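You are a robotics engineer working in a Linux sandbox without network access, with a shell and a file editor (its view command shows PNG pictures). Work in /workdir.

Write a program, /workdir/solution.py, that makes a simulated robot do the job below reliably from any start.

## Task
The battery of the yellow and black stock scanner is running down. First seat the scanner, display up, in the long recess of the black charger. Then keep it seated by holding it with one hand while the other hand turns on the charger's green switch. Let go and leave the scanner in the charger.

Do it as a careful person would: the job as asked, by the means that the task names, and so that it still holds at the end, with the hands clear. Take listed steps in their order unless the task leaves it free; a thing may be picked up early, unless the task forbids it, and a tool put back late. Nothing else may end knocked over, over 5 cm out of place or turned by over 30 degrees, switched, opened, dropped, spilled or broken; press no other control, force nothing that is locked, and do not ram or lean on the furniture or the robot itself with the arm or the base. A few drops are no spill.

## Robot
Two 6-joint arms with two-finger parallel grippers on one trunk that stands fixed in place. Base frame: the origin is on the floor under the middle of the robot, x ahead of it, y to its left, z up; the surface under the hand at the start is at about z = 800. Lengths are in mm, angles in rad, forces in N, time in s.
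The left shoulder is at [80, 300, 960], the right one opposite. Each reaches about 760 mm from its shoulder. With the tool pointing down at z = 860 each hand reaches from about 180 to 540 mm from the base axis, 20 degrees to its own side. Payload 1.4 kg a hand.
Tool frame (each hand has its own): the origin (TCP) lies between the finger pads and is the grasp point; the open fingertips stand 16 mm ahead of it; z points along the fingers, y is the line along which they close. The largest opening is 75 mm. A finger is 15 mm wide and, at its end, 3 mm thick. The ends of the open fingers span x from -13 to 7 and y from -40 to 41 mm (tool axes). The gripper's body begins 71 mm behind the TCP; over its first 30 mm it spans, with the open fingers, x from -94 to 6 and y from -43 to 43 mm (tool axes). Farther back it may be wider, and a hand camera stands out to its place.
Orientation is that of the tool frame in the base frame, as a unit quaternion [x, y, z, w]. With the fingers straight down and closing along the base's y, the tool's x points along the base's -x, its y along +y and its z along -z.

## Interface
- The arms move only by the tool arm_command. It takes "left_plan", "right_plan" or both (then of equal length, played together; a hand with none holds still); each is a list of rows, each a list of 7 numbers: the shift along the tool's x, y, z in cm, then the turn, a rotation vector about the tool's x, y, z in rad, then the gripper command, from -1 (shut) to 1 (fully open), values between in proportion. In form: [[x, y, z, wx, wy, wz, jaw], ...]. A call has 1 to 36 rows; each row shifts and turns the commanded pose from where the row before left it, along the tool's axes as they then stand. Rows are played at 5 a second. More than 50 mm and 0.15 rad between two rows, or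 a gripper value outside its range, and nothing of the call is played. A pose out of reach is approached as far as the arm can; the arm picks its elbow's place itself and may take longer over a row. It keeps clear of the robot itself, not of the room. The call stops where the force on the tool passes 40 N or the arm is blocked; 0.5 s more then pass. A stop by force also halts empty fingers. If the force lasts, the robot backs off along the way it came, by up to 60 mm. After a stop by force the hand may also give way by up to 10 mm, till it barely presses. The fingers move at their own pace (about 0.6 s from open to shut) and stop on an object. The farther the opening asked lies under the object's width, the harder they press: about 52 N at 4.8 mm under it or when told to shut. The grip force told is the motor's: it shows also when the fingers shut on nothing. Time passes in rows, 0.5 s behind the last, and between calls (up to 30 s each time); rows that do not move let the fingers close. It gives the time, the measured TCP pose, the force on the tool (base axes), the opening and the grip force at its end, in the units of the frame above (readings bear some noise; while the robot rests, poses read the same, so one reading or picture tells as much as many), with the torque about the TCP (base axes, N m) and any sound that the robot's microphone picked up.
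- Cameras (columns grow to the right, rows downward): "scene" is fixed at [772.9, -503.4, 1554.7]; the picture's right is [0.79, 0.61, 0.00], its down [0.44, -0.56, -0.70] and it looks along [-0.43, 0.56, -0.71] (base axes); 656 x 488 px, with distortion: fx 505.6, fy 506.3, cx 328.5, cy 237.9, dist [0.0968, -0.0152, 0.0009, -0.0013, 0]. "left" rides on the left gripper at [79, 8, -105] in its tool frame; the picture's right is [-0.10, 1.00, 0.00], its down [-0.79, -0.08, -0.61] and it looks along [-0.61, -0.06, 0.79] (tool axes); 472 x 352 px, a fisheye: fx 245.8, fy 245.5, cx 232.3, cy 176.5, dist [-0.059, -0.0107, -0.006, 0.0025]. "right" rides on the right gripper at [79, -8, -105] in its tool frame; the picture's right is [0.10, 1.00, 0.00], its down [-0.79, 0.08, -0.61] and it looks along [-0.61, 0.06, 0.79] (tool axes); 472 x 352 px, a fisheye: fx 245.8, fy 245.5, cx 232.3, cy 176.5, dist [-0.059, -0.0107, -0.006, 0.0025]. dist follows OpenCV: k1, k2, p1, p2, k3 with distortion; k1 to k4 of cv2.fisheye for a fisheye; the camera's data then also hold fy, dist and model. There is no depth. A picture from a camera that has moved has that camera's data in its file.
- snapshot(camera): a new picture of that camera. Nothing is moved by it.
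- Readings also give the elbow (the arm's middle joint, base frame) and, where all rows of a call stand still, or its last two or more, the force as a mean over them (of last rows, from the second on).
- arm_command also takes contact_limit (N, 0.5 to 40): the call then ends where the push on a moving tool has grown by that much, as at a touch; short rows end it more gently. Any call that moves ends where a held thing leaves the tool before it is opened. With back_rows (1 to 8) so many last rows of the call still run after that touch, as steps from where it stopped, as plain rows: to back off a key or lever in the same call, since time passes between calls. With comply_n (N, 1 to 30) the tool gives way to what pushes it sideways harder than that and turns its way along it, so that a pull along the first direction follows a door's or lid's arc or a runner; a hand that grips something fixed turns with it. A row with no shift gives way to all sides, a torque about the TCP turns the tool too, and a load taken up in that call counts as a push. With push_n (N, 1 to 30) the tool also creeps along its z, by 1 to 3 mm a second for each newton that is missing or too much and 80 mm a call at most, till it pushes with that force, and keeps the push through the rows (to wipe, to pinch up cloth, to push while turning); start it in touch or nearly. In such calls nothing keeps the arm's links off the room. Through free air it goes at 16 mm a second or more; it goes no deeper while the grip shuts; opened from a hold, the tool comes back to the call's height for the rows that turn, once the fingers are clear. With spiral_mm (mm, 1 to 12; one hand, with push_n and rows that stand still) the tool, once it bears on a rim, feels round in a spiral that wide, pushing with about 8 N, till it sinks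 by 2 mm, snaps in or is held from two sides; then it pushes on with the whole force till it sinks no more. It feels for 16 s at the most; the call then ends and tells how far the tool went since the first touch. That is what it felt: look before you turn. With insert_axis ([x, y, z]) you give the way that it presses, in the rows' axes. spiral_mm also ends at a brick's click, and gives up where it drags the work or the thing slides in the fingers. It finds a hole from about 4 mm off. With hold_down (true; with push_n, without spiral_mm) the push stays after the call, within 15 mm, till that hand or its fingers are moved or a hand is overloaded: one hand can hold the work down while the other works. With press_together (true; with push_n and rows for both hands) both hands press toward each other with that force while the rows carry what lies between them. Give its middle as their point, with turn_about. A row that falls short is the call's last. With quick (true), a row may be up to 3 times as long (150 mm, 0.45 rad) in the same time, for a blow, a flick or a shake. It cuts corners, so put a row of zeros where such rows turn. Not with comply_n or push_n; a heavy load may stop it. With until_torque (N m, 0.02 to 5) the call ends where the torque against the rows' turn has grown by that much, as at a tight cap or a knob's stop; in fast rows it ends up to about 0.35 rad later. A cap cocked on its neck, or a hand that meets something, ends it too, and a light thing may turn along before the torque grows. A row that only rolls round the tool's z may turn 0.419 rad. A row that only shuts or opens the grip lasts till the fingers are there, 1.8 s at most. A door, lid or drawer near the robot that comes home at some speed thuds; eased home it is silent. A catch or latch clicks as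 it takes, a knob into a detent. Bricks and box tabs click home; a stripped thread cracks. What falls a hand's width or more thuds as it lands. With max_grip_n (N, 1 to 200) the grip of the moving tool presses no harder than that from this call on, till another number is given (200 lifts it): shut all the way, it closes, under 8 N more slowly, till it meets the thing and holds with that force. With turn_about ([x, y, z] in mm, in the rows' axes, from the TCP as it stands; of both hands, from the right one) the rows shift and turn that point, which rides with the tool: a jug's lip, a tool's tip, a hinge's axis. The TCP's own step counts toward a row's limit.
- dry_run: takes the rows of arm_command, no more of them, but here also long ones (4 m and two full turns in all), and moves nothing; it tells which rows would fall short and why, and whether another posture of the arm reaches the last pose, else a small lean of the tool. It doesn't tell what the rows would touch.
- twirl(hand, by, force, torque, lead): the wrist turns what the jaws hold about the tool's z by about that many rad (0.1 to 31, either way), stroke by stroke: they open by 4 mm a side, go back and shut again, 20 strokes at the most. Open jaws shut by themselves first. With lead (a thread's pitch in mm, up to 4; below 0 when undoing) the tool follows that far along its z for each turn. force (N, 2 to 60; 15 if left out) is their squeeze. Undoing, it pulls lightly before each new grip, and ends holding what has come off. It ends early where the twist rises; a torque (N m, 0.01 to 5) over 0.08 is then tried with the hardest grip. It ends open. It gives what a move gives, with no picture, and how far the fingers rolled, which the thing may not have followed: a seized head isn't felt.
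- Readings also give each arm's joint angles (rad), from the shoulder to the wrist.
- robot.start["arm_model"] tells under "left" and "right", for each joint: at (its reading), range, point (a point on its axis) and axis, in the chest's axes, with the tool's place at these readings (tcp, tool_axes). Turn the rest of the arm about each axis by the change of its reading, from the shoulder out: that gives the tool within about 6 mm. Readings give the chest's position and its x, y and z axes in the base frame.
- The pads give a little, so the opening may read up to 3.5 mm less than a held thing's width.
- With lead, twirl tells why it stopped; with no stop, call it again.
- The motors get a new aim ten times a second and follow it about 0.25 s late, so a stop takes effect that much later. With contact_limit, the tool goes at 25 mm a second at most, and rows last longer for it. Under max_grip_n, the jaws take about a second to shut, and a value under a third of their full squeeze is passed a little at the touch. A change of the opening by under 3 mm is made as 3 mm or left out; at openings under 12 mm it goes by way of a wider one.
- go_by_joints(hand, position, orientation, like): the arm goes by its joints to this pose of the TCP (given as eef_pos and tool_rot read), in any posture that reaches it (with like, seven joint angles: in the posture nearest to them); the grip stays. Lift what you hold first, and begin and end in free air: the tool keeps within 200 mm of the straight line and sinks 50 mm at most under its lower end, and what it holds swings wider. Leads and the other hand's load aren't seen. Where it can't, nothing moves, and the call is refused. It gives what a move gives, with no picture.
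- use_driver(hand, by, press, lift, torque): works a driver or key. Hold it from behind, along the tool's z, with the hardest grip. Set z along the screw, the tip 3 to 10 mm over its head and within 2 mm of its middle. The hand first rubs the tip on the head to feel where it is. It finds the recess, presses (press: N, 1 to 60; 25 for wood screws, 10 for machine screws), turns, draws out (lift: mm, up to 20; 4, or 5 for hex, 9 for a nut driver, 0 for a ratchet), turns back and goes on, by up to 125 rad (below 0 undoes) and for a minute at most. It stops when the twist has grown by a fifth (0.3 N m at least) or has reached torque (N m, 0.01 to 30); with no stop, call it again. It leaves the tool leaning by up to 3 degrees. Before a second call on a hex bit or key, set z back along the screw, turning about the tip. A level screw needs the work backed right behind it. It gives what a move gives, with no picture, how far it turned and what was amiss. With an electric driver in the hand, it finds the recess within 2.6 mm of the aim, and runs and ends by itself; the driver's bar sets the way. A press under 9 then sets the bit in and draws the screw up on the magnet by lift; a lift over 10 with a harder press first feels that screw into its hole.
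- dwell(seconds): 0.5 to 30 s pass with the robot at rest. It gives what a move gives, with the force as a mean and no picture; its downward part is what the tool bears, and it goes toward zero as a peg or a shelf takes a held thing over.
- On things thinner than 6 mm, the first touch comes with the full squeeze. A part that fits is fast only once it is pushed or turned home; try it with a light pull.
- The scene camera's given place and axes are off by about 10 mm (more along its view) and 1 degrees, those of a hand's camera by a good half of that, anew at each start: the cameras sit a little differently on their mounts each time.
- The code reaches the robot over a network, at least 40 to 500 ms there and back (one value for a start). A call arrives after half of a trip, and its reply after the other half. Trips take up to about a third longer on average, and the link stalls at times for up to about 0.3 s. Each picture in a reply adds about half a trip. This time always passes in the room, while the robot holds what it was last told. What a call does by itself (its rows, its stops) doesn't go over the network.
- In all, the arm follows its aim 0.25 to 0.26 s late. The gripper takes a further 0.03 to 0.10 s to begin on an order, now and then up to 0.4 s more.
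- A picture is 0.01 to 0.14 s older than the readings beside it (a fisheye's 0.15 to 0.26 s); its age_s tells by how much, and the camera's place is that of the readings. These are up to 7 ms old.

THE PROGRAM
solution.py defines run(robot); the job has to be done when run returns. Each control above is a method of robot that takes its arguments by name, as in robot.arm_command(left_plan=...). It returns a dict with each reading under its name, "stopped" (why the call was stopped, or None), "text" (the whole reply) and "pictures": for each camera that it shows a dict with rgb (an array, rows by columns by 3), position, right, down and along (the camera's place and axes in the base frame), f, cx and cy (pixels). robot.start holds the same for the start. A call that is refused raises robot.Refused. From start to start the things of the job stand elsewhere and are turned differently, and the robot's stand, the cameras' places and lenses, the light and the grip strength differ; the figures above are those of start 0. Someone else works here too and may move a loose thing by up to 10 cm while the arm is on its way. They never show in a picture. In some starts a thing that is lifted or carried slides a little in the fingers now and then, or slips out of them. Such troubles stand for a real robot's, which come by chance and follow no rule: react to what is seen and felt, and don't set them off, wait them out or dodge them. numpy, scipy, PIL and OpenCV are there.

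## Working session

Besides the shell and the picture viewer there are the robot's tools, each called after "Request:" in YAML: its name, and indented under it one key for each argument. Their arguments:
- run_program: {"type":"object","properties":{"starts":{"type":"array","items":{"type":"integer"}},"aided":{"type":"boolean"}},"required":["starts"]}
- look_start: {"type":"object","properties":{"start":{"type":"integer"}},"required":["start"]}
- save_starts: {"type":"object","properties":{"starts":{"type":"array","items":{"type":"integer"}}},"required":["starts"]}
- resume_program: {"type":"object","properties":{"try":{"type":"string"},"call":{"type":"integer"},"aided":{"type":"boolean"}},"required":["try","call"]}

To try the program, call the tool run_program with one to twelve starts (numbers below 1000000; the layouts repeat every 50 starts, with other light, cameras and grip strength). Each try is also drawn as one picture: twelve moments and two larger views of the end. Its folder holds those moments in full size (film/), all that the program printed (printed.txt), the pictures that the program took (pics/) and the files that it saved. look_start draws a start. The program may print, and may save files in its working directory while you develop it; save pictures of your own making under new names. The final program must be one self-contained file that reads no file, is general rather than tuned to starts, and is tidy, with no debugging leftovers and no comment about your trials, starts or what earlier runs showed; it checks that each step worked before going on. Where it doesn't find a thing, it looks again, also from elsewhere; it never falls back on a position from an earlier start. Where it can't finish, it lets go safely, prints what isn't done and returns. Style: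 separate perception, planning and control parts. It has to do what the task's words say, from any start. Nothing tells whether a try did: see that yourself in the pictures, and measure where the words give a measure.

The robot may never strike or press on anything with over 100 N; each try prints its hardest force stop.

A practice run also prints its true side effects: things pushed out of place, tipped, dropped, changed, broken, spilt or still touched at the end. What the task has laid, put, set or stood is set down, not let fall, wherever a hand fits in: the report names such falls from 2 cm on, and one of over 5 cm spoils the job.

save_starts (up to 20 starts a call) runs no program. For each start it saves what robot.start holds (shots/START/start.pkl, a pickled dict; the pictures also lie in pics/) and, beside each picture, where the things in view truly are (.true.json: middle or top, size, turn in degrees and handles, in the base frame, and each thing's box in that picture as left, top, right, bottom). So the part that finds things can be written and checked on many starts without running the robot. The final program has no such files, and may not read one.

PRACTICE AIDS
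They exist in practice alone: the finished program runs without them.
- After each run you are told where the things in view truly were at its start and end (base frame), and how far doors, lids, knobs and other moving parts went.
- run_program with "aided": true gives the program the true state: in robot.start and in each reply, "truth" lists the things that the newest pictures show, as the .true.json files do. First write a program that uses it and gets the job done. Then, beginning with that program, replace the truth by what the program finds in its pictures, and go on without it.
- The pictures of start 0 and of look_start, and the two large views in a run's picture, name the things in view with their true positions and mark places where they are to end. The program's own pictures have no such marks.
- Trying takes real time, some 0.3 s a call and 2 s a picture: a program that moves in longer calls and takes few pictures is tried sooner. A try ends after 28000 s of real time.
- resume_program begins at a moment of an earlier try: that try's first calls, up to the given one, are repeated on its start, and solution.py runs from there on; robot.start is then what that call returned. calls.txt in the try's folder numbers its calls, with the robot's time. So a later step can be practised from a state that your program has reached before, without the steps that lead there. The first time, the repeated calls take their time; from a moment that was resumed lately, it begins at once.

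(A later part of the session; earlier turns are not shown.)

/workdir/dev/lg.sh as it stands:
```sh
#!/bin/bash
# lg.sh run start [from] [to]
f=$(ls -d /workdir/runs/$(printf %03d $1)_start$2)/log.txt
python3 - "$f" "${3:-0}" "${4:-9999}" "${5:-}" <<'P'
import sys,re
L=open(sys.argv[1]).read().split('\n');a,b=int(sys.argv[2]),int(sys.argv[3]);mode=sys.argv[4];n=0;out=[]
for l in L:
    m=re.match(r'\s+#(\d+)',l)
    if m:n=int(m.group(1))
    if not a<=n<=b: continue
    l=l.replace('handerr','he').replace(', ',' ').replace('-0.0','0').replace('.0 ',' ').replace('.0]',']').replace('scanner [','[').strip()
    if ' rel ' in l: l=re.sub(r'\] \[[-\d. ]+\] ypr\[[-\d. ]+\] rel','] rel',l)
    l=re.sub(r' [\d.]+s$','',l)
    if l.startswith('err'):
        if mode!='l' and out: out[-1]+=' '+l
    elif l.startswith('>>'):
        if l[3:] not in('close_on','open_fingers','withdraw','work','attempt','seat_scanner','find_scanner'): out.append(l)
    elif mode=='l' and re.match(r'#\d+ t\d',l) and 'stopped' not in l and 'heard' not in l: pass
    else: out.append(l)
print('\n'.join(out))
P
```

Request:
run_program:
  starts: [126,201,204,205,206,208,219,220,221,222,225,227]

```text
start 126: the program ran to its end; ended at 214 s after 137 calls; force stops 0; side effects: none; picture: runs/016_start126/film.png
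truly, at the start (base frame, mm): stock scanner middle [293.0, 163.0, 818.0], turned -26.0 degrees; scanner cradle top [638.0, -100.0, 825.0], turned -90.0 degrees; scanner charger power switch middle [577.0, -155.0, 839.0], turned to -0.0 degrees (shut 0.0, open 56.0); thickness gauge lifting knob middle [445.0, 320.0, 908.0], slid to -0.0 (shut 0.0, open 18.0); stock scanner scan button middle [286.0, 150.0, 836.0], slid to -0.0 (shut 0.0, open 4.0); infrared thermometer middle [557.0, -346.0, 818.0], turned 90.0 degrees; infrared thermometer measure button middle [572.0, -346.0, 836.0], slid to -0.0 (shut 0.0, open 4.0); marker filter middle [280.0, 486.0, 850.0], turned 90.0 degrees; thickness gauge power switch middle [497.0, 240.0, 844.0], turned to -0.0 degrees (shut 0.0, open 56.0); marker filter middle [280.0, 529.0, 850.0], turned 90.0 degrees; mixing bench third drawer middle [375.0, -167.0, 691.0], slid to 0.0 (shut 0.0, open 330.0); marker filter middle [280.0, 572.0, 850.0], turned 90.0 degrees; ink bottle middle [645.0, 560.0, 854.0], turned -99.0 degrees
truly, at the end (base frame, mm): stock scanner middle [639.0, -99.0, 843.0], turned -90.0 degrees; scanner cradle top [638.0, -100.0, 825.0], turned -90.0 degrees; scanner charger power switch middle [593.0, -155.0, 839.0], turned to 56.0 degrees (shut 0.0, open 56.0); infrared thermometer measure button middle [572.0, -346.0, 836.0], slid to -0.0 (shut 0.0, open 4.0); infrared thermometer middle [557.0, -346.0, 818.0], turned 90.0 degrees; stock scanner scan button middle [625.0, -99.0, 861.0], slid to -0.0 (shut 0.0, open 4.0); thickness gauge lifting knob middle [445.0, 320.0, 908.0], slid to -0.0 (shut 0.0, open 18.0); thickness gauge power switch middle [497.0, 240.0, 844.0], turned to -0.0 degrees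 (shut 0.0, open 56.0); marker filter middle [280.0, 486.0, 850.0], turned 90.0 degrees; marker filter middle [280.0, 529.0, 850.0], turned 90.0 degrees
truly, parts that move: scanner charger power switch turns from 0 (shut) to 56 (open) degrees: -0 at the start, -0 to 56 on the way, 56 at the end; thickness gauge lifting knob slides from 0 (shut) to 18 (open) mm: -0 at the start, -0 to -0 on the way, -0 at the end; stock scanner scan button slides from 0 (shut) to 4 (open) mm: -0 at the start, -0 to -0 on the way, -0 at the end; infrared thermometer measure button slides from 0 (shut) to 4 (open) mm: -0 at the start, -0 to -0 on the way, -0 at the end; thickness gauge power switch turns from 0 (shut) to 56 (open) degrees: -0 at the start, -0 to -0 on the way, -0 at the end; mixing bench third drawer slides from 0 (shut) to 330 (open) mm: 0 at the start, 0 to 0 on the way, 0 at the end; thickness gauge zero button slides from 0 (shut) to 4 (open) mm: -0 at the start, -0 to -0 on the way, -0 at the end
TROUBLE ('the scanner has moved',)
TROUBLE ('the left hand was stopped: stopped in row 8 (left hand): the held thing left the
Done: the scanner is seated and the charger is on.

start 201: the program ran to its end; ended at 157 s after 84 calls; force stops 0; side effects: none; picture: runs/016_start201/film.png
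truly, at the start (base frame, mm): stock scanner middle [341.0, 87.0, 818.0], turned -167.0 degrees; scanner cradle top [688.0, 50.0, 825.0], turned -90.0 degrees; scanner charger power switch middle [627.0, -5.0, 839.0], turned to -0.0 degrees (shut 0.0, open 56.0); infrared thermometer middle [472.0, -320.0, 818.0], turned 90.0 degrees; infrared thermometer measure button middle [487.0, -320.0, 836.0], slid to -0.0 (shut 0.0, open 4.0); thickness gauge power switch middle [547.0, 390.0, 844.0], turned to -0.0 degrees (shut 0.0, open 56.0); thickness gauge zero button middle [501.0, 406.0, 988.0], slid to -0.0 (shut 0.0, open 4.0); thickness gauge lifting knob middle [495.0, 470.0, 908.0], slid to -0.0 (shut 0.0, open 18.0); stock scanner scan button middle [338.0, 101.0, 836.0], slid to -0.0 (shut 0.0, open 4.0); marker filter middle [330.0, 636.0, 850.0], turned 90.0 degrees; mixing bench third drawer middle [425.0, -17.0, 691.0], slid to 0.0 (shut 0.0, open 330.0); marker filter middle [330.0, 679.0, 850.0], turned 90.0 degrees; marker filter middle [330.0, 722.0, 850.0], turned 90.0 degrees
truly, at the end (base frame, mm): stock scanner middle [684.0, 51.0, 843.0], turned -89.0 degrees; scanner cradle top [688.0, 50.0, 825.0], turned -90.0 degrees; scanner charger power switch middle [643.0, -5.0, 839.0], turned to 56.0 degrees (shut 0.0, open 56.0); stock scanner scan button middle [669.0, 51.0, 861.0], slid to -0.0 (shut 0.0, open 4.0); infrared thermometer measure button middle [487.0, -320.0, 836.0], slid to -0.0 (shut 0.0, open 4.0); infrared thermometer middle [472.0, -320.0, 818.0], turned 90.0 degrees; mixing bench third drawer middle [425.0, -17.0, 691.0], slid to 0.0 (shut 0.0, open 330.0); thickness gauge power switch middle [547.0, 390.0, 844.0], turned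 to -0.0 degrees (shut 0.0, open 56.0); thickness gauge lifting knob middle [495.0, 470.0, 908.0], slid to -0.0 (shut 0.0, open 18.0)
truly, parts that move: scanner charger power switch turns from 0 (shut) to 56 (open) degrees: -0 at the start, -0 to 56 on the way, 56 at the end; infrared thermometer measure button slides from 0 (shut) to 4 (open) mm: -0 at the start, -0 to -0 on the way, -0 at the end; thickness gauge power switch turns from 0 (shut) to 56 (open) degrees: -0 at the start, -0 to -0 on the way, -0 at the end; thickness gauge zero button slides from 0 (shut) to 4 (open) mm: -0 at the start, -0 to -0 on the way, -0 at the end; thickness gauge lifting knob slides from 0 (shut) to 18 (open) mm: -0 at the start, -0 to -0 on the way, -0 at the end; stock scanner scan button slides from 0 (shut) to 4 (open) mm: -0 at the start, -0 to -0 on the way, -0 at the end; mixing bench third drawer slides from 0 (shut) to 330 (open) mm: 0 at the start, 0 to 0 on the way, 0 at the end
TROUBLE ('the scanner is no longer under the hand',)
Done: the scanner is seated and the charger is on.

start 204: the program ran to its end; ended at 173 s after 82 calls; force stops 0; side effects: none; picture: runs/016_start204/film.png
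truly, at the start (base frame, mm): stock scanner middle [533.0, 209.0, 818.0], turned -112.0 degrees; scanner cradle top [638.0, 0.0, 825.0], turned -90.0 degrees; scanner charger power switch middle [577.0, -55.0, 839.0], turned to -0.0 degrees (shut 0.0, open 56.0); infrared thermometer middle [557.0, -205.0, 818.0], turned 90.0 degrees; thickness gauge lifting knob middle [445.0, 420.0, 908.0], slid to -0.0 (shut 0.0, open 18.0); thickness gauge zero button middle [451.0, 356.0, 988.0], slid to -0.0 (shut 0.0, open 4.0); thickness gauge power switch middle [497.0, 340.0, 844.0], turned to -0.0 degrees (shut 0.0, open 56.0); infrared thermometer measure button middle [572.0, -205.0, 836.0], slid to -0.0 (shut 0.0, open 4.0); stock scanner scan button middle [520.0, 214.0, 836.0], slid to -0.0 (shut 0.0, open 4.0); mixing bench third drawer middle [375.0, -67.0, 691.0], slid to 0.0 (shut 0.0, open 330.0)
truly, at the end (base frame, mm): stock scanner middle [638.0, 1.0, 843.0], turned -89.0 degrees; scanner cradle top [638.0, 0.0, 825.0], turned -90.0 degrees; scanner charger power switch middle [593.0, -55.0, 839.0], turned to 56.0 degrees (shut 0.0, open 56.0); infrared thermometer measure button middle [572.0, -205.0, 836.0], slid to -0.0 (shut 0.0, open 4.0); infrared thermometer middle [557.0, -205.0, 818.0], turned 90.0 degrees; stock scanner scan button middle [624.0, 1.0, 861.0], slid to -0.0 (shut 0.0, open 4.0); thickness gauge zero button middle [451.0, 356.0, 988.0], slid to -0.0 (shut 0.0, open 4.0); thickness gauge power switch middle [497.0, 340.0, 844.0], turned to -0.0 degrees (shut 0.0, open 56.0); thickness gauge lifting knob middle [445.0, 420.0, 908.0], slid to -0.0 (shut 0.0, open 18.0)
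truly, parts that move: scanner charger power switch turns from 0 (shut) to 56 (open) degrees: -0 at the start, -0 to 56 on the way, 56 at the end; thickness gauge lifting knob slides from 0 (shut) to 18 (open) mm: -0 at the start, -0 to -0 on the way, -0 at the end; thickness gauge zero button slides from 0 (shut) to 4 (open) mm: -0 at the start, -0 to -0 on the way, -0 at the end; thickness gauge power switch turns from 0 (shut) to 56 (open) degrees: -0 at the start, -0 to -0 on the way, -0 at the end; infrared thermometer measure button slides from 0 (shut) to 4 (open) mm: -0 at the start, -0 to -0 on the way, -0 at the end; stock scanner scan button slides from 0 (shut) to 4 (open) mm: -0 at the start, -0 to -0 on the way, -0 at the end; mixing bench third drawer slides from 0 (shut) to 330 (open) mm: 0 at the start, 0 to 0 on the way, 0 at the end
TROUBLE ('the left hand was stopped: stopped in row 20 (left hand): the held thing left th
Done: the scanner is seated and the charger is on.

start 205: the program ran to its end; ended at 247 s after 139 calls; force stops 0; side effects: none; picture: runs/016_start205/film.png
truly, at the start (base frame, mm): stock scanner middle [329.0, 105.0, 818.0], turned 78.0 degrees; scanner cradle top [688.0, 50.0, 825.0], turned -90.0 degrees; scanner charger power switch middle [627.0, -5.0, 839.0], turned to -0.0 degrees (shut 0.0, open 56.0); infrared thermometer middle [500.0, -320.0, 818.0], turned 90.0 degrees; infrared thermometer measure button middle [515.0, -320.0, 836.0], slid to -0.0 (shut 0.0, open 4.0); thickness gauge power switch middle [547.0, 390.0, 844.0], turned to -0.0 degrees (shut 0.0, open 56.0); thickness gauge zero button middle [501.0, 406.0, 988.0], slid to -0.0 (shut 0.0, open 4.0); thickness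 gauge lifting knob middle [495.0, 470.0, 908.0], slid to -0.0 (shut 0.0, open 18.0); stock scanner scan button middle [344.0, 102.0, 836.0], slid to -0.0 (shut 0.0, open 4.0)
truly, at the end (base frame, mm): stock scanner middle [691.0, 50.0, 843.0], turned -89.0 degrees; scanner cradle top [688.0, 50.0, 825.0], turned -90.0 degrees; scanner charger power switch middle [643.0, -5.0, 839.0], turned to 56.0 degrees (shut 0.0, open 56.0); stock scanner scan button middle [677.0, 50.0, 861.0], slid to -0.0 (shut 0.0, open 4.0); infrared thermometer middle [500.0, -320.0, 818.0], turned 90.0 degrees; thickness gauge power switch middle [547.0, 390.0, 844.0], turned to -0.0 degrees (shut 0.0, open 56.0); thickness gauge lifting knob middle [495.0, 470.0, 908.0], slid to -0.0 (shut 0.0, open 18.0)
truly, parts that move: scanner charger power switch turns from 0 (shut) to 56 (open) degrees: -0 at the start, -0 to 56 on the way, 56 at the end; infrared thermometer measure button slides from 0 (shut) to 4 (open) mm: -0 at the start, -0 to -0 on the way, -0 at the end; thickness gauge power switch turns from 0 (shut) to 56 (open) degrees: -0 at the start, -0 to -0 on the way, -0 at the end; thickness gauge zero button slides from 0 (shut) to 4 (open) mm: -0 at the start, -0 to -0 on the way, -0 at the end; thickness gauge lifting knob slides from 0 (shut) to 18 (open) mm: -0 at the start, -0 to -0 on the way, -0 at the end; stock scanner scan button slides from 0 (shut) to 4 (open) mm: -0 at the start, -0 to -0 on the way, -0 at the end; mixing bench third drawer slides from 0 (shut) to 330 (open) mm: 0 at the start, 0 to 0 on the way, 0 at the end
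TROUBLE ('the left hand was stopped: stopped in row 36 (left hand): the held thing left th
TROUBLE ('the fingers did not close on the scanner',)
Done: the scanner is seated and the charger is on.

start 206: the program ran to its end; ended at 124 s after 64 calls; force stops 0; side effects: none; picture: runs/016_start206/film.png
truly, at the start (base frame, mm): stock scanner middle [386.0, 85.0, 818.0], turned -164.0 degrees; scanner cradle top [688.0, 50.0, 825.0], turned -90.0 degrees; scanner charger power switch middle [627.0, -5.0, 839.0], turned to -0.0 degrees (shut 0.0, open 56.0); thickness gauge zero button middle [501.0, 406.0, 988.0], slid to -0.0 (shut 0.0, open 4.0); thickness gauge power switch middle [547.0, 390.0, 844.0], turned to -0.0 degrees (shut 0.0, open 56.0); thickness gauge lifting knob middle [495.0, 470.0, 908.0], slid to -0.0 (shut 0.0, open 18.0); stock scanner scan button middle [382.0, 99.0, 836.0], slid to -0.0 (shut 0.0, open 4.0); infrared thermometer middle [607.0, -420.0, 818.0], turned 90.0 degrees; infrared thermometer measure button middle [622.0, -420.0, 836.0], slid to -0.0 (shut 0.0, open 4.0); mixing bench third drawer middle [425.0, -17.0, 691.0], slid to 0.0 (shut 0.0, open 330.0); marker filter middle [330.0, 636.0, 850.0], turned 90.0 degrees; marker filter middle [330.0, 679.0, 850.0], turned 90.0 degrees; marker filter middle [330.0, 722.0, 850.0], turned 90.0 degrees
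truly, at the end (base frame, mm): stock scanner middle [689.0, 52.0, 843.0], turned -90.0 degrees; scanner cradle top [688.0, 50.0, 825.0], turned -90.0 degrees; scanner charger power switch middle [643.0, -5.0, 839.0], turned to 56.0 degrees (shut 0.0, open 56.0); stock scanner scan button middle [675.0, 52.0, 861.0], slid to -0.0 (shut 0.0, open 4.0); thickness gauge zero button middle [501.0, 406.0, 988.0], slid to -0.0 (shut 0.0, open 4.0); mixing bench third drawer middle [425.0, -17.0, 691.0], slid to 0.0 (shut 0.0, open 330.0); infrared thermometer measure button middle [622.0, -420.0, 836.0], slid to -0.0 (shut 0.0, open 4.0); infrared thermometer middle [607.0, -420.0, 818.0], turned 90.0 degrees; thickness gauge power switch middle [547.0, 390.0, 844.0], turned to -0.0 degrees (shut 0.0, open 56.0); thickness gauge lifting knob middle [495.0, 470.0, 908.0], slid to -0.0 (shut 0.0, open 18.0)
truly, parts that move: scanner charger power switch turns from 0 (shut) to 56 (open) degrees: -0 at the start, -0 to 56 on the way, 56 at the end; thickness gauge zero button slides from 0 (shut) to 4 (open) mm: -0 at the start, -0 to -0 on the way, -0 at the end; thickness gauge power switch turns from 0 (shut) to 56 (open) degrees: -0 at the start, -0 to -0 on the way, -0 at the end; thickness gauge lifting knob slides from 0 (shut) to 18 (open) mm: -0 at the start, -0 to -0 on the way, -0 at the end; stock scanner scan button slides from 0 (shut) to 4 (open) mm: -0 at the start, -0 to -0 on the way, -0 at the end; infrared thermometer measure button slides from 0 (shut) to 4 (open) mm: -0 at the start, -0 to -0 on the way, -0 at the end; mixing bench third drawer slides from 0 (shut) to 330 (open) mm: 0 at the start, 0 to 0 on the way, 0 at the end
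Done: the scanner is seated and the charger is on.

start 208: the program ran to its end; ended at 161 s after 86 calls; force stops 0; side effects: none; picture: runs/016_start208/film.png
truly, at the start (base frame, mm): stock scanner middle [408.0, 117.0, 818.0], turned 78.0 degrees; scanner cradle top [638.0, 50.0, 825.0], turned -90.0 degrees; scanner charger power switch middle [577.0, -5.0, 839.0], turned to -0.0 degrees (shut 0.0, open 56.0); thickness gauge zero button middle [451.0, 406.0, 988.0], slid to -0.0 (shut 0.0, open 4.0); thickness gauge lifting knob middle [445.0, 470.0, 908.0], slid to -0.0 (shut 0.0, open 18.0); stock scanner scan button middle [423.0, 115.0, 836.0], slid to -0.0 (shut 0.0, open 4.0); infrared thermometer middle [557.0, -426.0, 818.0], turned 90.0 degrees; infrared thermometer measure button middle [572.0, -426.0, 836.0], slid to -0.0 (shut 0.0, open 4.0); mixing bench third drawer middle [375.0, -17.0, 691.0], slid to 0.0 (shut 0.0, open 330.0); marker filter middle [280.0, 636.0, 850.0], turned 90.0 degrees; marker filter middle [280.0, 679.0, 850.0], turned 90.0 degrees; marker filter middle [280.0, 722.0, 850.0], turned 90.0 degrees
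truly, at the end (base frame, mm): stock scanner middle [640.0, 50.0, 843.0], turned -89.0 degrees; scanner cradle top [638.0, 50.0, 825.0], turned -90.0 degrees; scanner charger power switch middle [593.0, -5.0, 839.0], turned to 56.0 degrees (shut 0.0, open 56.0); stock scanner scan button middle [625.0, 50.0, 861.0], slid to -0.0 (shut 0.0, open 4.0); thickness gauge zero button middle [451.0, 406.0, 988.0], slid to -0.0 (shut 0.0, open 4.0); mixing bench third drawer middle [375.0, -17.0, 691.0], slid to 0.0 (shut 0.0, open 330.0); infrared thermometer measure button middle [572.0, -426.0, 836.0], slid to -0.0 (shut 0.0, open 4.0); thickness gauge power switch middle [497.0, 390.0, 844.0], turned to -0.0 degrees (shut 0.0, open 56.0); infrared thermometer middle [557.0, -426.0, 818.0], turned 90.0 degrees; thickness gauge lifting knob middle [445.0, 470.0, 908.0], slid to -0.0 (shut 0.0, open 18.0)
truly, parts that move: scanner charger power switch turns from 0 (shut) to 56 (open) degrees: -0 at the start, -0 to 56 on the way, 56 at the end; thickness gauge zero button slides from 0 (shut) to 4 (open) mm: -0 at the start, -0 to -0 on the way, -0 at the end; thickness gauge lifting knob slides from 0 (shut) to 18 (open) mm: -0 at the start, -0 to -0 on the way, -0 at the end; stock scanner scan button slides from 0 (shut) to 4 (open) mm: -0 at the start, -0 to -0 on the way, -0 at the end; infrared thermometer measure button slides from 0 (shut) to 4 (open) mm: -0 at the start, -0 to -0 on the way, -0 at the end; mixing bench third drawer slides from 0 (shut) to 330 (open) mm: 0 at the start, 0 to 0 on the way, 0 at the end; thickness gauge power switch turns from 0 (shut) to 56 (open) degrees: -0 at the start, -0 to -0 on the way, -0 at the end
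Done: the scanner is seated and the charger is on.

start 219: the program ran to its end; ended at 173 s after 82 calls; force stops 0; side effects: none; picture: runs/016_start219/film.png
truly, at the start (base frame, mm): stock scanner middle [411.0, 137.0, 818.0], turned -116.0 degrees; scanner cradle top [638.0, 50.0, 825.0], turned -90.0 degrees; scanner charger power switch middle [577.0, -5.0, 839.0], turned to -0.0 degrees (shut 0.0, open 56.0); infrared thermometer middle [520.0, -320.0, 818.0], turned 90.0 degrees; thickness gauge power switch middle [497.0, 390.0, 844.0], turned to -0.0 degrees (shut 0.0, open 56.0); infrared thermometer measure button middle [535.0, -320.0, 836.0], slid to -0.0 (shut 0.0, open 4.0); thickness gauge zero button middle [451.0, 406.0, 988.0], slid to -0.0 (shut 0.0, open 4.0); stock scanner scan button middle [398.0, 144.0, 836.0], slid to -0.0 (shut 0.0, open 4.0); thickness gauge lifting knob middle [445.0, 470.0, 908.0], slid to -0.0 (shut 0.0, open 18.0); marker filter middle [280.0, 636.0, 850.0], turned 90.0 degrees; marker filter middle [280.0, 679.0, 850.0], turned 90.0 degrees; marker filter middle [280.0, 722.0, 850.0], turned 90.0 degrees
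truly, at the end (base frame, mm): stock scanner middle [640.0, 51.0, 843.0], turned -89.0 degrees; scanner cradle top [638.0, 50.0, 825.0], turned -90.0 degrees; scanner charger power switch middle [593.0, -5.0, 839.0], turned to 56.0 degrees (shut 0.0, open 56.0); stock scanner scan button middle [625.0, 51.0, 861.0], slid to -0.0 (shut 0.0, open 4.0); thickness gauge zero button middle [451.0, 406.0, 988.0], slid to -0.0 (shut 0.0, open 4.0); thickness gauge power switch middle [497.0, 390.0, 844.0], turned to -0.0 degrees (shut 0.0, open 56.0); thickness gauge lifting knob middle [445.0, 470.0, 908.0], slid to -0.0 (shut 0.0, open 18.0)
truly, parts that move: scanner charger power switch turns from 0 (shut) to 56 (open) degrees: -0 at the start, -0 to 56 on the way, 56 at the end; thickness gauge power switch turns from 0 (shut) to 56 (open) degrees: -0 at the start, -0 to -0 on the way, -0 at the end; infrared thermometer measure button slides from 0 (shut) to 4 (open) mm: -0 at the start, -0 to -0 on the way, -0 at the end; thickness gauge zero button slides from 0 (shut) to 4 (open) mm: -0 at the start, -0 to -0 on the way, -0 at the end; stock scanner scan button slides from 0 (shut) to 4 (open) mm: -0 at the start, -0 to -0 on the way, -0 at the end; thickness gauge lifting knob slides from 0 (shut) to 18 (open) mm: -0 at the start, -0 to -0 on the way, -0 at the end; mixing bench third drawer slides from 0 (shut) to 330 (open) mm: 0 at the start, 0 to 0 on the way, 0 at the end
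TROUBLE ('the left hand was stopped: stopped in row 8 (left hand): the held thing left the
Done: the scanner is seated and the charger is on.

start 220: the program ran to its end; ended at 339 s after 174 calls; force stops 0; side effects: none; picture: runs/016_start220/film.png
truly, at the start (base frame, mm): stock scanner middle [352.0, 195.0, 818.0], turned 38.0 degrees; scanner cradle top [688.0, 0.0, 825.0], turned -90.0 degrees; scanner charger power switch middle [627.0, -55.0, 839.0], turned to -0.0 degrees (shut 0.0, open 56.0); stock scanner scan button middle [361.0, 184.0, 836.0], slid to -0.0 (shut 0.0, open 4.0); thickness gauge zero button middle [501.0, 356.0, 988.0], slid to -0.0 (shut 0.0, open 4.0); thickness gauge lifting knob middle [495.0, 420.0, 908.0], slid to -0.0 (shut 0.0, open 18.0); thickness gauge power switch middle [547.0, 340.0, 844.0], turned to -0.0 degrees (shut 0.0, open 56.0); infrared thermometer middle [607.0, -255.0, 818.0], turned 90.0 degrees; infrared thermometer measure button middle [622.0, -255.0, 836.0], slid to -0.0 (shut 0.0, open 4.0); marker filter middle [330.0, 629.0, 850.0], turned 90.0 degrees; marker filter middle [330.0, 672.0, 850.0], turned 90.0 degrees
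truly, at the end (base frame, mm): stock scanner middle [688.0, -1.0, 843.0], turned -90.0 degrees; scanner cradle top [688.0, 0.0, 825.0], turned -90.0 degrees; scanner charger power switch middle [643.0, -55.0, 839.0], turned to 56.0 degrees (shut 0.0, open 56.0); infrared thermometer measure button middle [622.0, -255.0, 836.0], slid to -0.0 (shut 0.0, open 4.0); infrared thermometer middle [607.0, -255.0, 818.0], turned 90.0 degrees; stock scanner scan button middle [674.0, -2.0, 861.0], slid to -0.0 (shut 0.0, open 4.0); thickness gauge zero button middle [501.0, 356.0, 988.0], slid to -0.0 (shut 0.0, open 4.0); thickness gauge power switch middle [547.0, 340.0, 844.0], turned to -0.0 degrees (shut 0.0, open 56.0); thickness gauge lifting knob middle [495.0, 420.0, 908.0], slid to -0.0 (shut 0.0, open 18.0)
truly, parts that move: scanner charger power switch turns from 0 (shut) to 56 (open) degrees: -0 at the start, -0 to 56 on the way, 56 at the end; stock scanner scan button slides from 0 (shut) to 4 (open) mm: -0 at the start, -0 to -0 on the way, -0 at the end; thickness gauge zero button slides from 0 (shut) to 4 (open) mm: -0 at the start, -0 to -0 on the way, -0 at the end; thickness gauge lifting knob slides from 0 (shut) to 18 (open) mm: -0 at the start, -0 to -0 on the way, -0 at the end; thickness gauge power switch turns from 0 (shut) to 56 (open) degrees: -0 at the start, -0 to -0 on the way, -0 at the end; infrared thermometer measure button slides from 0 (shut) to 4 (open) mm: -0 at the start, -0 to -0 on the way, -0 at the end; mixing bench third drawer slides from 0 (shut) to 330 (open) mm: 0 at the start, 0 to 0 on the way, 0 at the end
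TROUBLE ('the scanner has moved',)
TROUBLE ('the left hand was stopped: stopped in row 1 (left hand): the held thing left the
TROUBLE ('the left hand was stopped: stopped in row 20 (left hand): the held thing left th
TROUBLE ('the left hand was stopped: stopped in row 8 (left hand): the held thing left the
TROUBLE ('the left hand was stopped: stopped in row 11 (left hand): the held thing left th
Done: the scanner is seated and the charger is on.

start 221: the program ran to its end; ended at 127 s after 75 calls; force stops 0; side effects: none; picture: runs/016_start221/film.png
truly, at the start (base frame, mm): stock scanner middle [354.0, 89.0, 818.0], turned -36.0 degrees; scanner cradle top [638.0, 50.0, 825.0], turned -90.0 degrees; scanner charger power switch middle [577.0, -5.0, 839.0], turned to -0.0 degrees (shut 0.0, open 56.0); thickness gauge power switch middle [497.0, 390.0, 844.0], turned to -0.0 degrees (shut 0.0, open 56.0); thickness gauge zero button middle [451.0, 406.0, 988.0], slid to -0.0 (shut 0.0, open 4.0); thickness gauge lifting knob middle [445.0, 470.0, 908.0], slid to -0.0 (shut 0.0, open 18.0); infrared thermometer middle [621.0, -320.0, 818.0], turned 90.0 degrees; stock scanner scan button middle [345.0, 77.0, 836.0], slid to -0.0 (shut 0.0, open 4.0); infrared thermometer measure button middle [636.0, -320.0, 836.0], slid to -0.0 (shut 0.0, open 4.0); marker filter middle [280.0, 636.0, 850.0], turned 90.0 degrees; marker filter middle [280.0, 679.0, 850.0], turned 90.0 degrees; marker filter middle [280.0, 722.0, 850.0], turned 90.0 degrees
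truly, at the end (base frame, mm): stock scanner middle [638.0, 49.0, 843.0], turned -89.0 degrees; scanner cradle top [638.0, 50.0, 825.0], turned -90.0 degrees; scanner charger power switch middle [593.0, -5.0, 839.0], turned to 56.0 degrees (shut 0.0, open 56.0); stock scanner scan button middle [624.0, 49.0, 861.0], slid to -0.0 (shut 0.0, open 4.0); infrared thermometer measure button middle [636.0, -320.0, 836.0], slid to -0.0 (shut 0.0, open 4.0); infrared thermometer middle [621.0, -320.0, 818.0], turned 90.0 degrees; thickness gauge zero button middle [451.0, 406.0, 988.0], slid to -0.0 (shut 0.0, open 4.0); thickness gauge power switch middle [497.0, 390.0, 844.0], turned to -0.0 degrees (shut 0.0, open 56.0); thickness gauge lifting knob middle [445.0, 470.0, 908.0], slid to -0.0 (shut 0.0, open 18.0)
truly, parts that move: scanner charger power switch turns from 0 (shut) to 56 (open) degrees: -0 at the start, -0 to 56 on the way, 56 at the end; thickness gauge power switch turns from 0 (shut) to 56 (open) degrees: -0 at the start, -0 to -0 on the way, -0 at the end; thickness gauge zero button slides from 0 (shut) to 4 (open) mm: -0 at the start, -0 to -0 on the way, -0 at the end; thickness gauge lifting knob slides from 0 (shut) to 18 (open) mm: -0 at the start, -0 to -0 on the way, -0 at the end; stock scanner scan button slides from 0 (shut) to 4 (open) mm: -0 at the start, -0 to -0 on the way, -0 at the end; infrared thermometer measure button slides from 0 (shut) to 4 (open) mm: -0 at the start, -0 to -0 on the way, -0 at the end; mixing bench third drawer slides from 0 (shut) to 330 (open) mm: 0 at the start, 0 to 0 on the way, 0 at the end
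Done: the scanner is seated and the charger is on.

start 222: the program ran to its end; ended at 158 s after 87 calls; force stops 0; side effects: none; picture: runs/016_start222/film.png
truly, at the start (base frame, mm): stock scanner middle [286.0, 151.0, 818.0], turned 70.0 degrees; scanner cradle top [638.0, 0.0, 825.0], turned -90.0 degrees; scanner charger power switch middle [577.0, -55.0, 839.0], turned to -0.0 degrees (shut 0.0, open 56.0); stock scanner scan button middle [300.0, 146.0, 836.0], slid to -0.0 (shut 0.0, open 4.0); infrared thermometer middle [557.0, -245.0, 818.0], turned 90.0 degrees; thickness gauge lifting knob middle [445.0, 420.0, 908.0], slid to -0.0 (shut 0.0, open 18.0); thickness gauge zero button middle [451.0, 356.0, 988.0], slid to -0.0 (shut 0.0, open 4.0); infrared thermometer measure button middle [572.0, -245.0, 836.0], slid to -0.0 (shut 0.0, open 4.0); thickness gauge power switch middle [497.0, 340.0, 844.0], turned to -0.0 degrees (shut 0.0, open 56.0); marker filter middle [280.0, 586.0, 850.0], turned 90.0 degrees; mixing bench third drawer middle [375.0, -67.0, 691.0], slid to 0.0 (shut 0.0, open 330.0); marker filter middle [280.0, 629.0, 850.0], turned 90.0 degrees
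truly, at the end (base frame, mm): stock scanner middle [639.0, 1.0, 843.0], turned -89.0 degrees; scanner cradle top [638.0, 0.0, 825.0], turned -90.0 degrees; scanner charger power switch middle [593.0, -55.0, 839.0], turned to 56.0 degrees (shut 0.0, open 56.0); infrared thermometer measure button middle [572.0, -245.0, 836.0], slid to -0.0 (shut 0.0, open 4.0); infrared thermometer middle [557.0, -245.0, 818.0], turned 90.0 degrees; stock scanner scan button middle [625.0, 0.0, 861.0], slid to -0.0 (shut 0.0, open 4.0); thickness gauge zero button middle [451.0, 356.0, 988.0], slid to -0.0 (shut 0.0, open 4.0); thickness gauge power switch middle [497.0, 340.0, 844.0], turned to -0.0 degrees (shut 0.0, open 56.0); thickness gauge lifting knob middle [445.0, 420.0, 908.0], slid to -0.0 (shut 0.0, open 18.0)
truly, parts that move: scanner charger power switch turns from 0 (shut) to 56 (open) degrees: -0 at the start, -0 to 56 on the way, 56 at the end; stock scanner scan button slides from 0 (shut) to 4 (open) mm: -0 at the start, -0 to -0 on the way, -0 at the end; thickness gauge lifting knob slides from 0 (shut) to 18 (open) mm: -0 at the start, -0 to -0 on the way, -0 at the end; thickness gauge zero button slides from 0 (shut) to 4 (open) mm: -0 at the start, -0 to -0 on the way, -0 at the end; infrared thermometer measure button slides from 0 (shut) to 4 (open) mm: -0 at the start, -0 to -0 on the way, -0 at the end; thickness gauge power switch turns from 0 (shut) to 56 (open) degrees: -0 at the start, -0 to -0 on the way, -0 at the end; mixing bench third drawer slides from 0 (shut) to 330 (open) mm: 0 at the start, 0 to 0 on the way, 0 at the end
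Done: the scanner is seated and the charger is on.

start 225: the program ran to its end; ended at 188 s after 94 calls; force stops 0; side effects: none; picture: runs/016_start225/film.png
truly, at the start (base frame, mm): stock scanner middle [323.0, 208.0, 818.0], turned -114.0 degrees; scanner cradle top [688.0, 0.0, 825.0], turned -90.0 degrees; scanner charger power switch middle [627.0, -55.0, 839.0], turned to -0.0 degrees (shut 0.0, open 56.0); infrared thermometer middle [457.0, -370.0, 818.0], turned 90.0 degrees; stock scanner scan button middle [310.0, 214.0, 836.0], slid to -0.0 (shut 0.0, open 4.0); thickness gauge lifting knob middle [495.0, 420.0, 908.0], slid to -0.0 (shut 0.0, open 18.0); thickness gauge zero button middle [501.0, 356.0, 988.0], slid to -0.0 (shut 0.0, open 4.0); thickness gauge power switch middle [547.0, 340.0, 844.0], turned to -0.0 degrees (shut 0.0, open 56.0)
truly, at the end (base frame, mm): stock scanner middle [688.0, -2.0, 843.0], turned -90.0 degrees; scanner cradle top [688.0, 0.0, 825.0], turned -90.0 degrees; scanner charger power switch middle [643.0, -55.0, 839.0], turned to 56.0 degrees (shut 0.0, open 56.0); stock scanner scan button middle [673.0, -2.0, 861.0], slid to -0.0 (shut 0.0, open 4.0); thickness gauge zero button middle [501.0, 356.0, 988.0], slid to -0.0 (shut 0.0, open 4.0); thickness gauge power switch middle [547.0, 340.0, 844.0], turned to -0.0 degrees (shut 0.0, open 56.0); thickness gauge lifting knob middle [495.0, 420.0, 908.0], slid to -0.0 (shut 0.0, open 18.0)
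truly, parts that move: scanner charger power switch turns from 0 (shut) to 56 (open) degrees: -0 at the start, -0 to 56 on the way, 56 at the end; stock scanner scan button slides from 0 (shut) to 4 (open) mm: -0 at the start, -0 to -0 on the way, -0 at the end; thickness gauge lifting knob slides from 0 (shut) to 18 (open) mm: -0 at the start, -0 to -0 on the way, -0 at the end; thickness gauge zero button slides from 0 (shut) to 4 (open) mm: -0 at the start, -0 to -0 on the way, -0 at the end; thickness gauge power switch turns from 0 (shut) to 56 (open) degrees: -0 at the start, -0 to -0 on the way, -0 at the end; mixing bench third drawer slides from 0 (shut) to 330 (open) mm: 0 at the start, 0 to 0 on the way, 0 at the end; infrared thermometer measure button slides from 0 (shut) to 4 (open) mm: -0 at the start, -0 to -0 on the way, -0 at the end
TROUBLE ('the scanner has moved',)
Done: the scanner is seated and the charger is on.

start 227: the program ran to its end; ended at 218 s after 125 calls; force stops 0; side effects: none; picture: runs/016_start227/film.png
truly, at the start (base frame, mm): stock scanner middle [328.0, 19.0, 818.0], turned 40.0 degrees; scanner cradle top [688.0, 50.0, 825.0], turned -90.0 degrees; scanner charger power switch middle [627.0, -5.0, 839.0], turned to -0.0 degrees (shut 0.0, open 56.0); infrared thermometer middle [548.0, -320.0, 818.0], turned 90.0 degrees; infrared thermometer measure button middle [563.0, -320.0, 836.0], slid to -0.0 (shut 0.0, open 4.0); thickness gauge power switch middle [547.0, 390.0, 844.0], turned to -0.0 degrees (shut 0.0, open 56.0); thickness gauge zero button middle [501.0, 406.0, 988.0], slid to -0.0 (shut 0.0, open 4.0); thickness gauge lifting knob middle [495.0, 470.0, 908.0], slid to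 -0.0 (shut 0.0, open 18.0); stock scanner scan button middle [337.0, 8.0, 836.0], slid to -0.0 (shut 0.0, open 4.0)
truly, at the end (base frame, mm): stock scanner middle [689.0, 50.0, 843.0], turned -90.0 degrees; scanner cradle top [688.0, 50.0, 825.0], turned -90.0 degrees; scanner charger power switch middle [643.0, -5.0, 839.0], turned to 56.0 degrees (shut 0.0, open 56.0); stock scanner scan button middle [675.0, 50.0, 861.0], slid to -0.0 (shut 0.0, open 4.0); infrared thermometer measure button middle [563.0, -320.0, 836.0], slid to -0.0 (shut 0.0, open 4.0); infrared thermometer middle [548.0, -320.0, 818.0], turned 90.0 degrees; thickness gauge lifting knob middle [495.0, 470.0, 908.0], slid to -0.0 (shut 0.0, open 18.0)
truly, parts that move: scanner charger power switch turns from 0 (shut) to 56 (open) degrees: -0 at the start, -0 to 56 on the way, 56 at the end; infrared thermometer measure button slides from 0 (shut) to 4 (open) mm: -0 at the start, -0 to -0 on the way, -0 at the end; thickness gauge power switch turns from 0 (shut) to 56 (open) degrees: -0 at the start, -0 to -0 on the way, -0 at the end; thickness gauge zero button slides from 0 (shut) to 4 (open) mm: -0 at the start, -0 to -0 on the way, -0 at the end; thickness gauge lifting knob slides from 0 (shut) to 18 (open) mm: -0 at the start, -0 to -0 on the way, -0 at the end; stock scanner scan button slides from 0 (shut) to 4 (open) mm: -0 at the start, -0 to -0 on the way, -0 at the end; mixing bench third drawer slides from 0 (shut) to 330 (open) mm: 0 at the start, 0 to 0 on the way, 0 at the end
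TROUBLE ('the left hand was stopped: stopped in row 8 (left hand): the held thing left the
TROUBLE ('the left hand was stopped: stopped in row 8 (left hand): the held thing left the
Done: the scanner is seated and the charger is on.
```

```bash
cd /workdir/dev; grep -H LEVER /workdir/runs/016_*/log.txt | sed 's/.*016_//' | tr '\n' ' '; echo; ./lg.sh 16 205 0 100 | cut -c1-175 | grep -v "look left charger" | sed -n 8,95p
```

```text
start126/log.txt:  LEVER 30.0 start201/log.txt:  LEVER 24.0 start204/log.txt:  LEVER 26.0 start205/log.txt:  LEVER 26.0 start206/log.txt:  LEVER 28.0 start208/log.txt:  LEVER 26.0 start219/log.txt:  LEVER 26.0 start220/log.txt:  LEVER 28.0 start221/log.txt:  LEVER None start221/log.txt:  LEVER 30.0 start222/log.txt:  LEVER 24.0 start225/log.txt:  LEVER 28.0 start227/log.txt:  LEVER 28.0 
#7 t18 right 23r  pos[570.1 -120.1 977.3] F[-7.2 -0.8 -2.3] op75.1 g0.2 q3 0.763 err [-0.6 0.2 -1.1 0.1 0.1 0.1]
#8 look left scanner  NOT FOUND
#9 look right [187/0.74 11/0.44 15/0.20] [200/0.80 22/0.92 9/0.13] NOT FOUND
#10 look scene [228/0.92 75/0.65 87/0.84] rel [-358.1 55.2 0] ypr[168.6 0 0]
PLAN grip [-34 0 22] ypr[180 0 0] open 64 place [456.4 40.3 800] ypr[24.7 0 0]
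>> grasp
#11 t23 left 3r  pos[333.1 161.9 1032.8] F[-1.6 1.7 -3.1] op64.1 g0.1 q3 1.702
#12 t27 left 17r  pos[366.5 94.8 888.9] F[-4.7 1.4 -0.4] op64.1 g0.2 q3 1.536 err [0 -0.1 0.3 0.1 0.1 0]
#13 look left [40/1.00 22/1.00 170/0.89] rel [-360.1 53.5 0] ypr[168.4 0 0] he[-0.2 -9.4 1.2 3.5 1.9 -5.2]
#14 t29 left 4r  pos[359.8 95 885.4] F[1.4 0.4 1.4] op64.1 g0 q3 1.546 err [-0.5 -0.1 -0.2 -0.1 0.2 0]
#15 look left [27/1.00 25/0.96 177/0.89] rel [-361.3 55 0] ypr[168.3 0 0] he[-1.8 -7.3 1.2 3.3 1.7 -5.2]
#16 t32 left 7r  pos[358.7 93.6 856.8] F[0 0 1.5] op64.1 g0.1 q3 1.607 err [-0.6 -0.3 0 -0.1 0.2 0]
#17 look left [5/1.00 15/1.00 213/0.91] rel [-360.7 54.9 0] ypr[168.3 0 0] he[-1.2 -6.5 0.9 3.2 1.7 -5.2]
#18 t35 left 8r  pos[358 93.7 819.8] F[-0.4 0.5 1.9] op64.1 g0 q3 1.672 err [-0.8 0.3 -1.3 0.3 0.3 0]
#19 t36 left 3r  pos[357.2 94.2 818.7] F[-1.2 2.1 1.2] op35.6 g55.6 q3 1.672
>> lift
#20 t38 left 8r  pos[356.6 93.8 842.6] F[0.7 0.7 -4.1] op35.6 g55.3 q3 1.627 err [-0.6 -0.4 -2.1 0.3 0.3 -0.1]
#22 look right [200/0.79 20/0.83 12/0.38] NOT FOUND
#23 look left [0/0.00 9/0.90 216/0.90] rel [-361.9 54.8 24.5] ypr[168.3 -0.6 -0.5] he[-0.6 -6.6 0.5 3.1 1.8 -5.3]
#24 t49 left 36r  pos[418.1 45.7 854] F[0.5 1.4 -0.2] op0 g42.1 q3 1.372 stopped in row 36 (left hand): the held thing left the tool; the commanded pose is now the measured on
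TROUBLE ('the left hand was stopped: stopped in row 36 (left hand): the held thing left the tool; the commanded pose is now the measured one',)
>> let_go
#25 t50 left 3r  pos[418.5 45.8 854.4] F[1.7 -0.7 -0.3] op0 g42.4 q3 1.372 err [0.4 0.1 0.4 0.1 -0.1 0]
#26 t52 left 3r  pos[418.7 45.8 854.3] F[3 -2.3 -0.1] op47.5 g0.1 q3 1.372
#27 t55 left 12r  pos[418.1 45.9 928.2] F[-0.4 1.1 -1.9] op47.5 g0.1 q3 1.145 err [-0.2 0.1 -1.1 0.2 0.2 -0.1]
>> watch
#28 look left [57/0.90 0/0.00 171/0.98] rel [-254.1 28.8 0] ypr[63.8 0 0] he[2.8 -7 1.3 2.4 1 -5.7]
PLAN grip [-34 0 22] ypr[0 0 0] open 64 place [456.4 40.3 800] ypr[-0.3 0 0]
>> grasp
#29 t58 left 3r  pos[418.3 45.8 928.6] F[-0.3 0.8 -2.6] op63.5 g0 q3 1.143
#30 t66 left 36r  pos[388.3 171.5 918.4] F[-3 1.3 -0.2] op63.5 g0.1 q3 1.51
#31 t70 left 16r  pos[416.1 45.8 885.8] F[-4.3 3 -0.1] op63.5 g0 q3 1.372 err [2 -0.2 0.1 -0.1 -0.4 -0.3] 2 stops
#32 look left [118/0.86 0/0.00 180/0.84] rel [-253.4 26.8 0] ypr[64.6 0 0] he[-2.7 -9.8 -2.1 2.7 2.1 -5.4]
#33 t72 left 4r  pos[421.1 42.9 889.5] F[-2.1 2.1 -0.4] op63.5 g0.1 q3 1.346 err [-0.2 -0.1 0.2 0 0.3 0.3]
#34 look left [118/0.87 0/0.00 180/0.85] rel [-253.3 26.7 0] ypr[64.6 0 0] he[-2.9 -11.6 -2.7 2.9 2.1 -5.7]
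#35 t75 left 7r  pos[423.1 43.2 861.3] F[-0.2 -1.1 1] op63.5 g0 q3 1.408 err [0.6 -1.1 0.5 0 0.1 0.1]
#36 look left [105/0.82 0/0.00 180/0.79] rel [-253.3 26.8 0] ypr[64.6 0 0] he[-2.7 -12.1 -2.3 2.8 2.1 -5.7]
#37 t78 left 8r  pos[421.8 44.6 823] F[0.1 -0.7 1.3] op63.5 g0.1 q3 1.494 err [-0.9 -0.3 -1.2 0.1 0.1 0]
#38 t79 left 3r  pos[421.7 44.6 821.7] F[0 -0.5 2.4] op35.6 g55.2 q3 1.497
>> lift
#39 t82 left 8r  pos[420.8 44.9 846.3] F[-0.5 -0.3 -4] op35.6 g55.2 q3 1.443 err [-0.9 0.3 -1.4 0.2 0.5 0]
#41 look right [205/0.81 14/0.88 37/0.95] rel [-254.2 27.8 22.6] ypr[64.7 0.3 0.8] he[-9.1 -6.1 -4.9 -2.6 -0.1 -0.1]
#42 t89 left 26r  pos[430.9 49.4 850.3] F[2.4 -1.5 -1] op35.6 g55 q3 1.089 err [1.4 0.6 0.6 0 0 0.2]
>> set_down
#43 t91 left 9r  pos[429.6 48.6 827.9] F[-0.7 0.5 0.8] op35.6 g55 q3 1.154 err [0.1 -0.2 4.2 -0.1 -0.3 -0.2]
#44 t93 left 4r  pos[430.9 49.4 827.3] F[-5.3 2.6 2.6] op35.6 g55.2 q3 1.145 err [1.4 0.6 3.6 -0.1 -0.2 0.1]
#45 t94 left 3r  pos[430.8 49.6 827.7] F[-4.9 2.2 0.6] op35.6 g55.2 q3 1.145 err [-0.1 0.2 0.4 0.1 0 0.1]
#46 t96 left 3r  pos[431.3 49.6 827.7] F[-3.8 2.2 0.1] op48.8 g0 q3 1.134
#47 t99 left 12r  pos[431.6 49.1 902.8] F[-1.1 0.9 -1.1] op48.8 g0 q3 0.901 err [0.4 -0.5 0.1 0 0 0.2]
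#48 look left [56/0.92 26/0.93 180/0.90] rel [-220.3 3.1 0] ypr[-0.2 0 0] he[-1.2 -7.9 -0.2 3 2.1 -5.6]
PLAN grip [-45 0 21] ypr[0 -48 0] open 64 place []
>> grasp
#49 t101 left 3r  pos[430.8 49.6 902.9] F[-3.9 2 -0.9] op63.7 g0 q3 0.899
#50 t105 left 15r  pos[411.1 50 884.1] F[2.8 -1.9 -1.3] op63.7 g0.2 q3 2.044 err [-1.9 0.4 -1.4 0.2 0.2 -0.1]
#51 look left [88/0.87 53/0.78 106/0.74] rel [-221.3 3.9 0] ypr[-0.5 0 0] he[-3.7 -6.3 -2.1 5.6 3.8 -2.9]
#52 t107 left 5r  pos[412.3 47.5 887.7] F[2.6 -3.4 -0.6] op63.7 g0 q3 2.086 err [-1 -0.3 -0.5 0.4 0 0.1]
#53 look left [83/0.81 38/0.84 100/0.69] rel [-220.1 3.6 0] ypr[-0.3 0 0] he[-2.7 -7.7 -3.4 5.6 3.8 -2.9]
#54 t110 left 7r  pos[418.5 50 860.4] F[-1.4 -1.2 1.5] op63.7 g0 q3 2.124 err [0.5 0.8 -0.1 0.3 0.3 -0.3]
#55 look left [60/0.73 33/0.82 95/0.62] [61/0.72 35/0.88 20/0.17] [60/0.75 35/0.88 42/0.26] [57/0.72 34/0.85 23/0.14] rel [-219.9 4 0] ypr[-0.3 0 0] he[-2.3 -7.7 -2.8 5.6 3.7 
#56 t114 left 8r  pos[422.3 49.6 823.9] F[-1.6 -0.2 2.2] op63.7 g0 q3 2.159 err [-0.5 -0.2 -0.1 -0.1 0.2 0]
#57 t115 left 3r  pos[423.4 50.3 824.2] F[-0.4 -0.5 2.2] op35.6 g55.1 q3 2.161
>> lift
#58 t118 left 8r  pos[424.8 47.5 850.8] F[1.3 -1.8 -5.1] op35.1 g55.4 q3 2.122 err [1.4 -2.8 0.5 -0.7 0 -0.2]
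#60 look right [205/0.82 21/0.88 93/0.94] rel [-222.7 1 -0.2] ypr[0.7 0 -0.4] he[-9.7 -7.1 -3.4 -2.7 0.1 0]
>> insert
>> hover
#61 t121 left 7r  pos[433.9 45.3 895.5] F[-0.4 -1.5 -4.5] op35.1 g55.4 q3 2.004 err [-1.5 -1.3 -0.8 0 0.2 0.1]
#63 look right [208/0.83 21/0.88 25/0.23] NOT FOUND
#64 look left [21/0.78 22/0.85 28/0.20] NOT FOUND
#65 look scene [226/0.91 76/0.66 92/0.84] rel [-220.8 1.3 41.6] ypr[1.4 15.3 0.8]
#66 t126 left 9r  pos[430.9 47.4 887.2] F[-0.2 -0.9 -0.4] op35.1 g54.9 q3 2.265 err [0.4 2 -1 0.3 0.8 -0.3]
#68 look right [201/0.80 21/0.88 100/0.95] rel [-217 2.6 32.2] ypr[-0.9 9.5 0.8] he[-10 -6.7 -3.6 -2.7 0 -0.1]
#69 t129 left 7r  pos[428.1 44.6 892] F[0.4 0.8 1] op35.1 g55.1 q3 2.363 err [-0.2 -0.1 -0.9 0.5 0 -0.2]
#71 look right [200/0.80 21/0.88 100/0.97] rel [-213.2 0.2 42.2] ypr[0.9 2.1 0.6] he[-10.2 -6.6 -3.7 -2.7 0 -0.1]
>> hover
#72 t140 left 36r  pos[637.3 43.5 901.1] F[-4.2 1.6 -0.1] op35.1 g54.9 q3 1.583
#73 t140 left 1r  pos[637.4 43.5 901.1] F[-4.2 2.1 0.2] op35.1 g54.9 q3 1.583 err [-1.4 -1.8 0.6 0 -0.2 0.1] 2 stops
#75 look right [136/0.80 9/0.82 58/0.85] rel [-7.6 -7.5 48.1] ypr[-0.6 4.6 -0.5] he[-11.2 -6.2 -3.7 -2.8 -0.3 -0.4]
#76 t144 left 5r  pos[642.3 49.9 894.4] F[1.4 -0.9 -0.7] op35.1 g55.2 q3 1.625 err [0.7 -0.4 -0.2 0.2 0.1 -0.3]
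#78 look right [134/0.80 8/0.89 57/0.89] rel [0.6 -0.7 44.2] ypr[0.2 0.6 0.1] he[-11.4 -5.7 -4 -2.8 -0.3 -0.5]
>> set_down
#79 t147 left 7r  pos[642.9 50.4 888.2] F[-2.9 0.9 5.5] op35.1 g54.9 q3 1.637 err [1.6 -0.4 13.5 0 -0.7 -0.1]
#80 t149 left 8r  pos[642.2 49.6 886.1] F[-3.6 1.9 11.6] op35.1 g54.9 q3 1.639 err [0.9 -1.2 11.4 0.1 -0.7 -0.4]
>> press_home
#82 look right [135/0.82 5/0.83 59/0.89] rel [3.3 0.5 39.9] ypr[-0.5 -0.9 0.8] he[-11.7 -5.3 -4.4 -2.7 -0.4 -0.5]
#83 t152 left 6r  pos[640.5 47.6 886.6] F[-2 2.4 13.5] op35.1 g54.2 q3 1.644 err [3 -1.1 7.6 0.7 -0.8 -0.4]
#85 look right [132/0.80 4/0.80 59/0.91] rel [2.8 0.9 41.2] ypr[-0.5 -1.4 1.4] he[-12.1 -5.5 -4.5 -2.6 -0.5 -0.5]
#86 t155 left 6r  pos[639.7 47.3 886.5] F[-1.1 2 15.8] op35.1 g55.3 q3 1.648 err [3 1 7.4 0.6 -0.9 -0.3]
```

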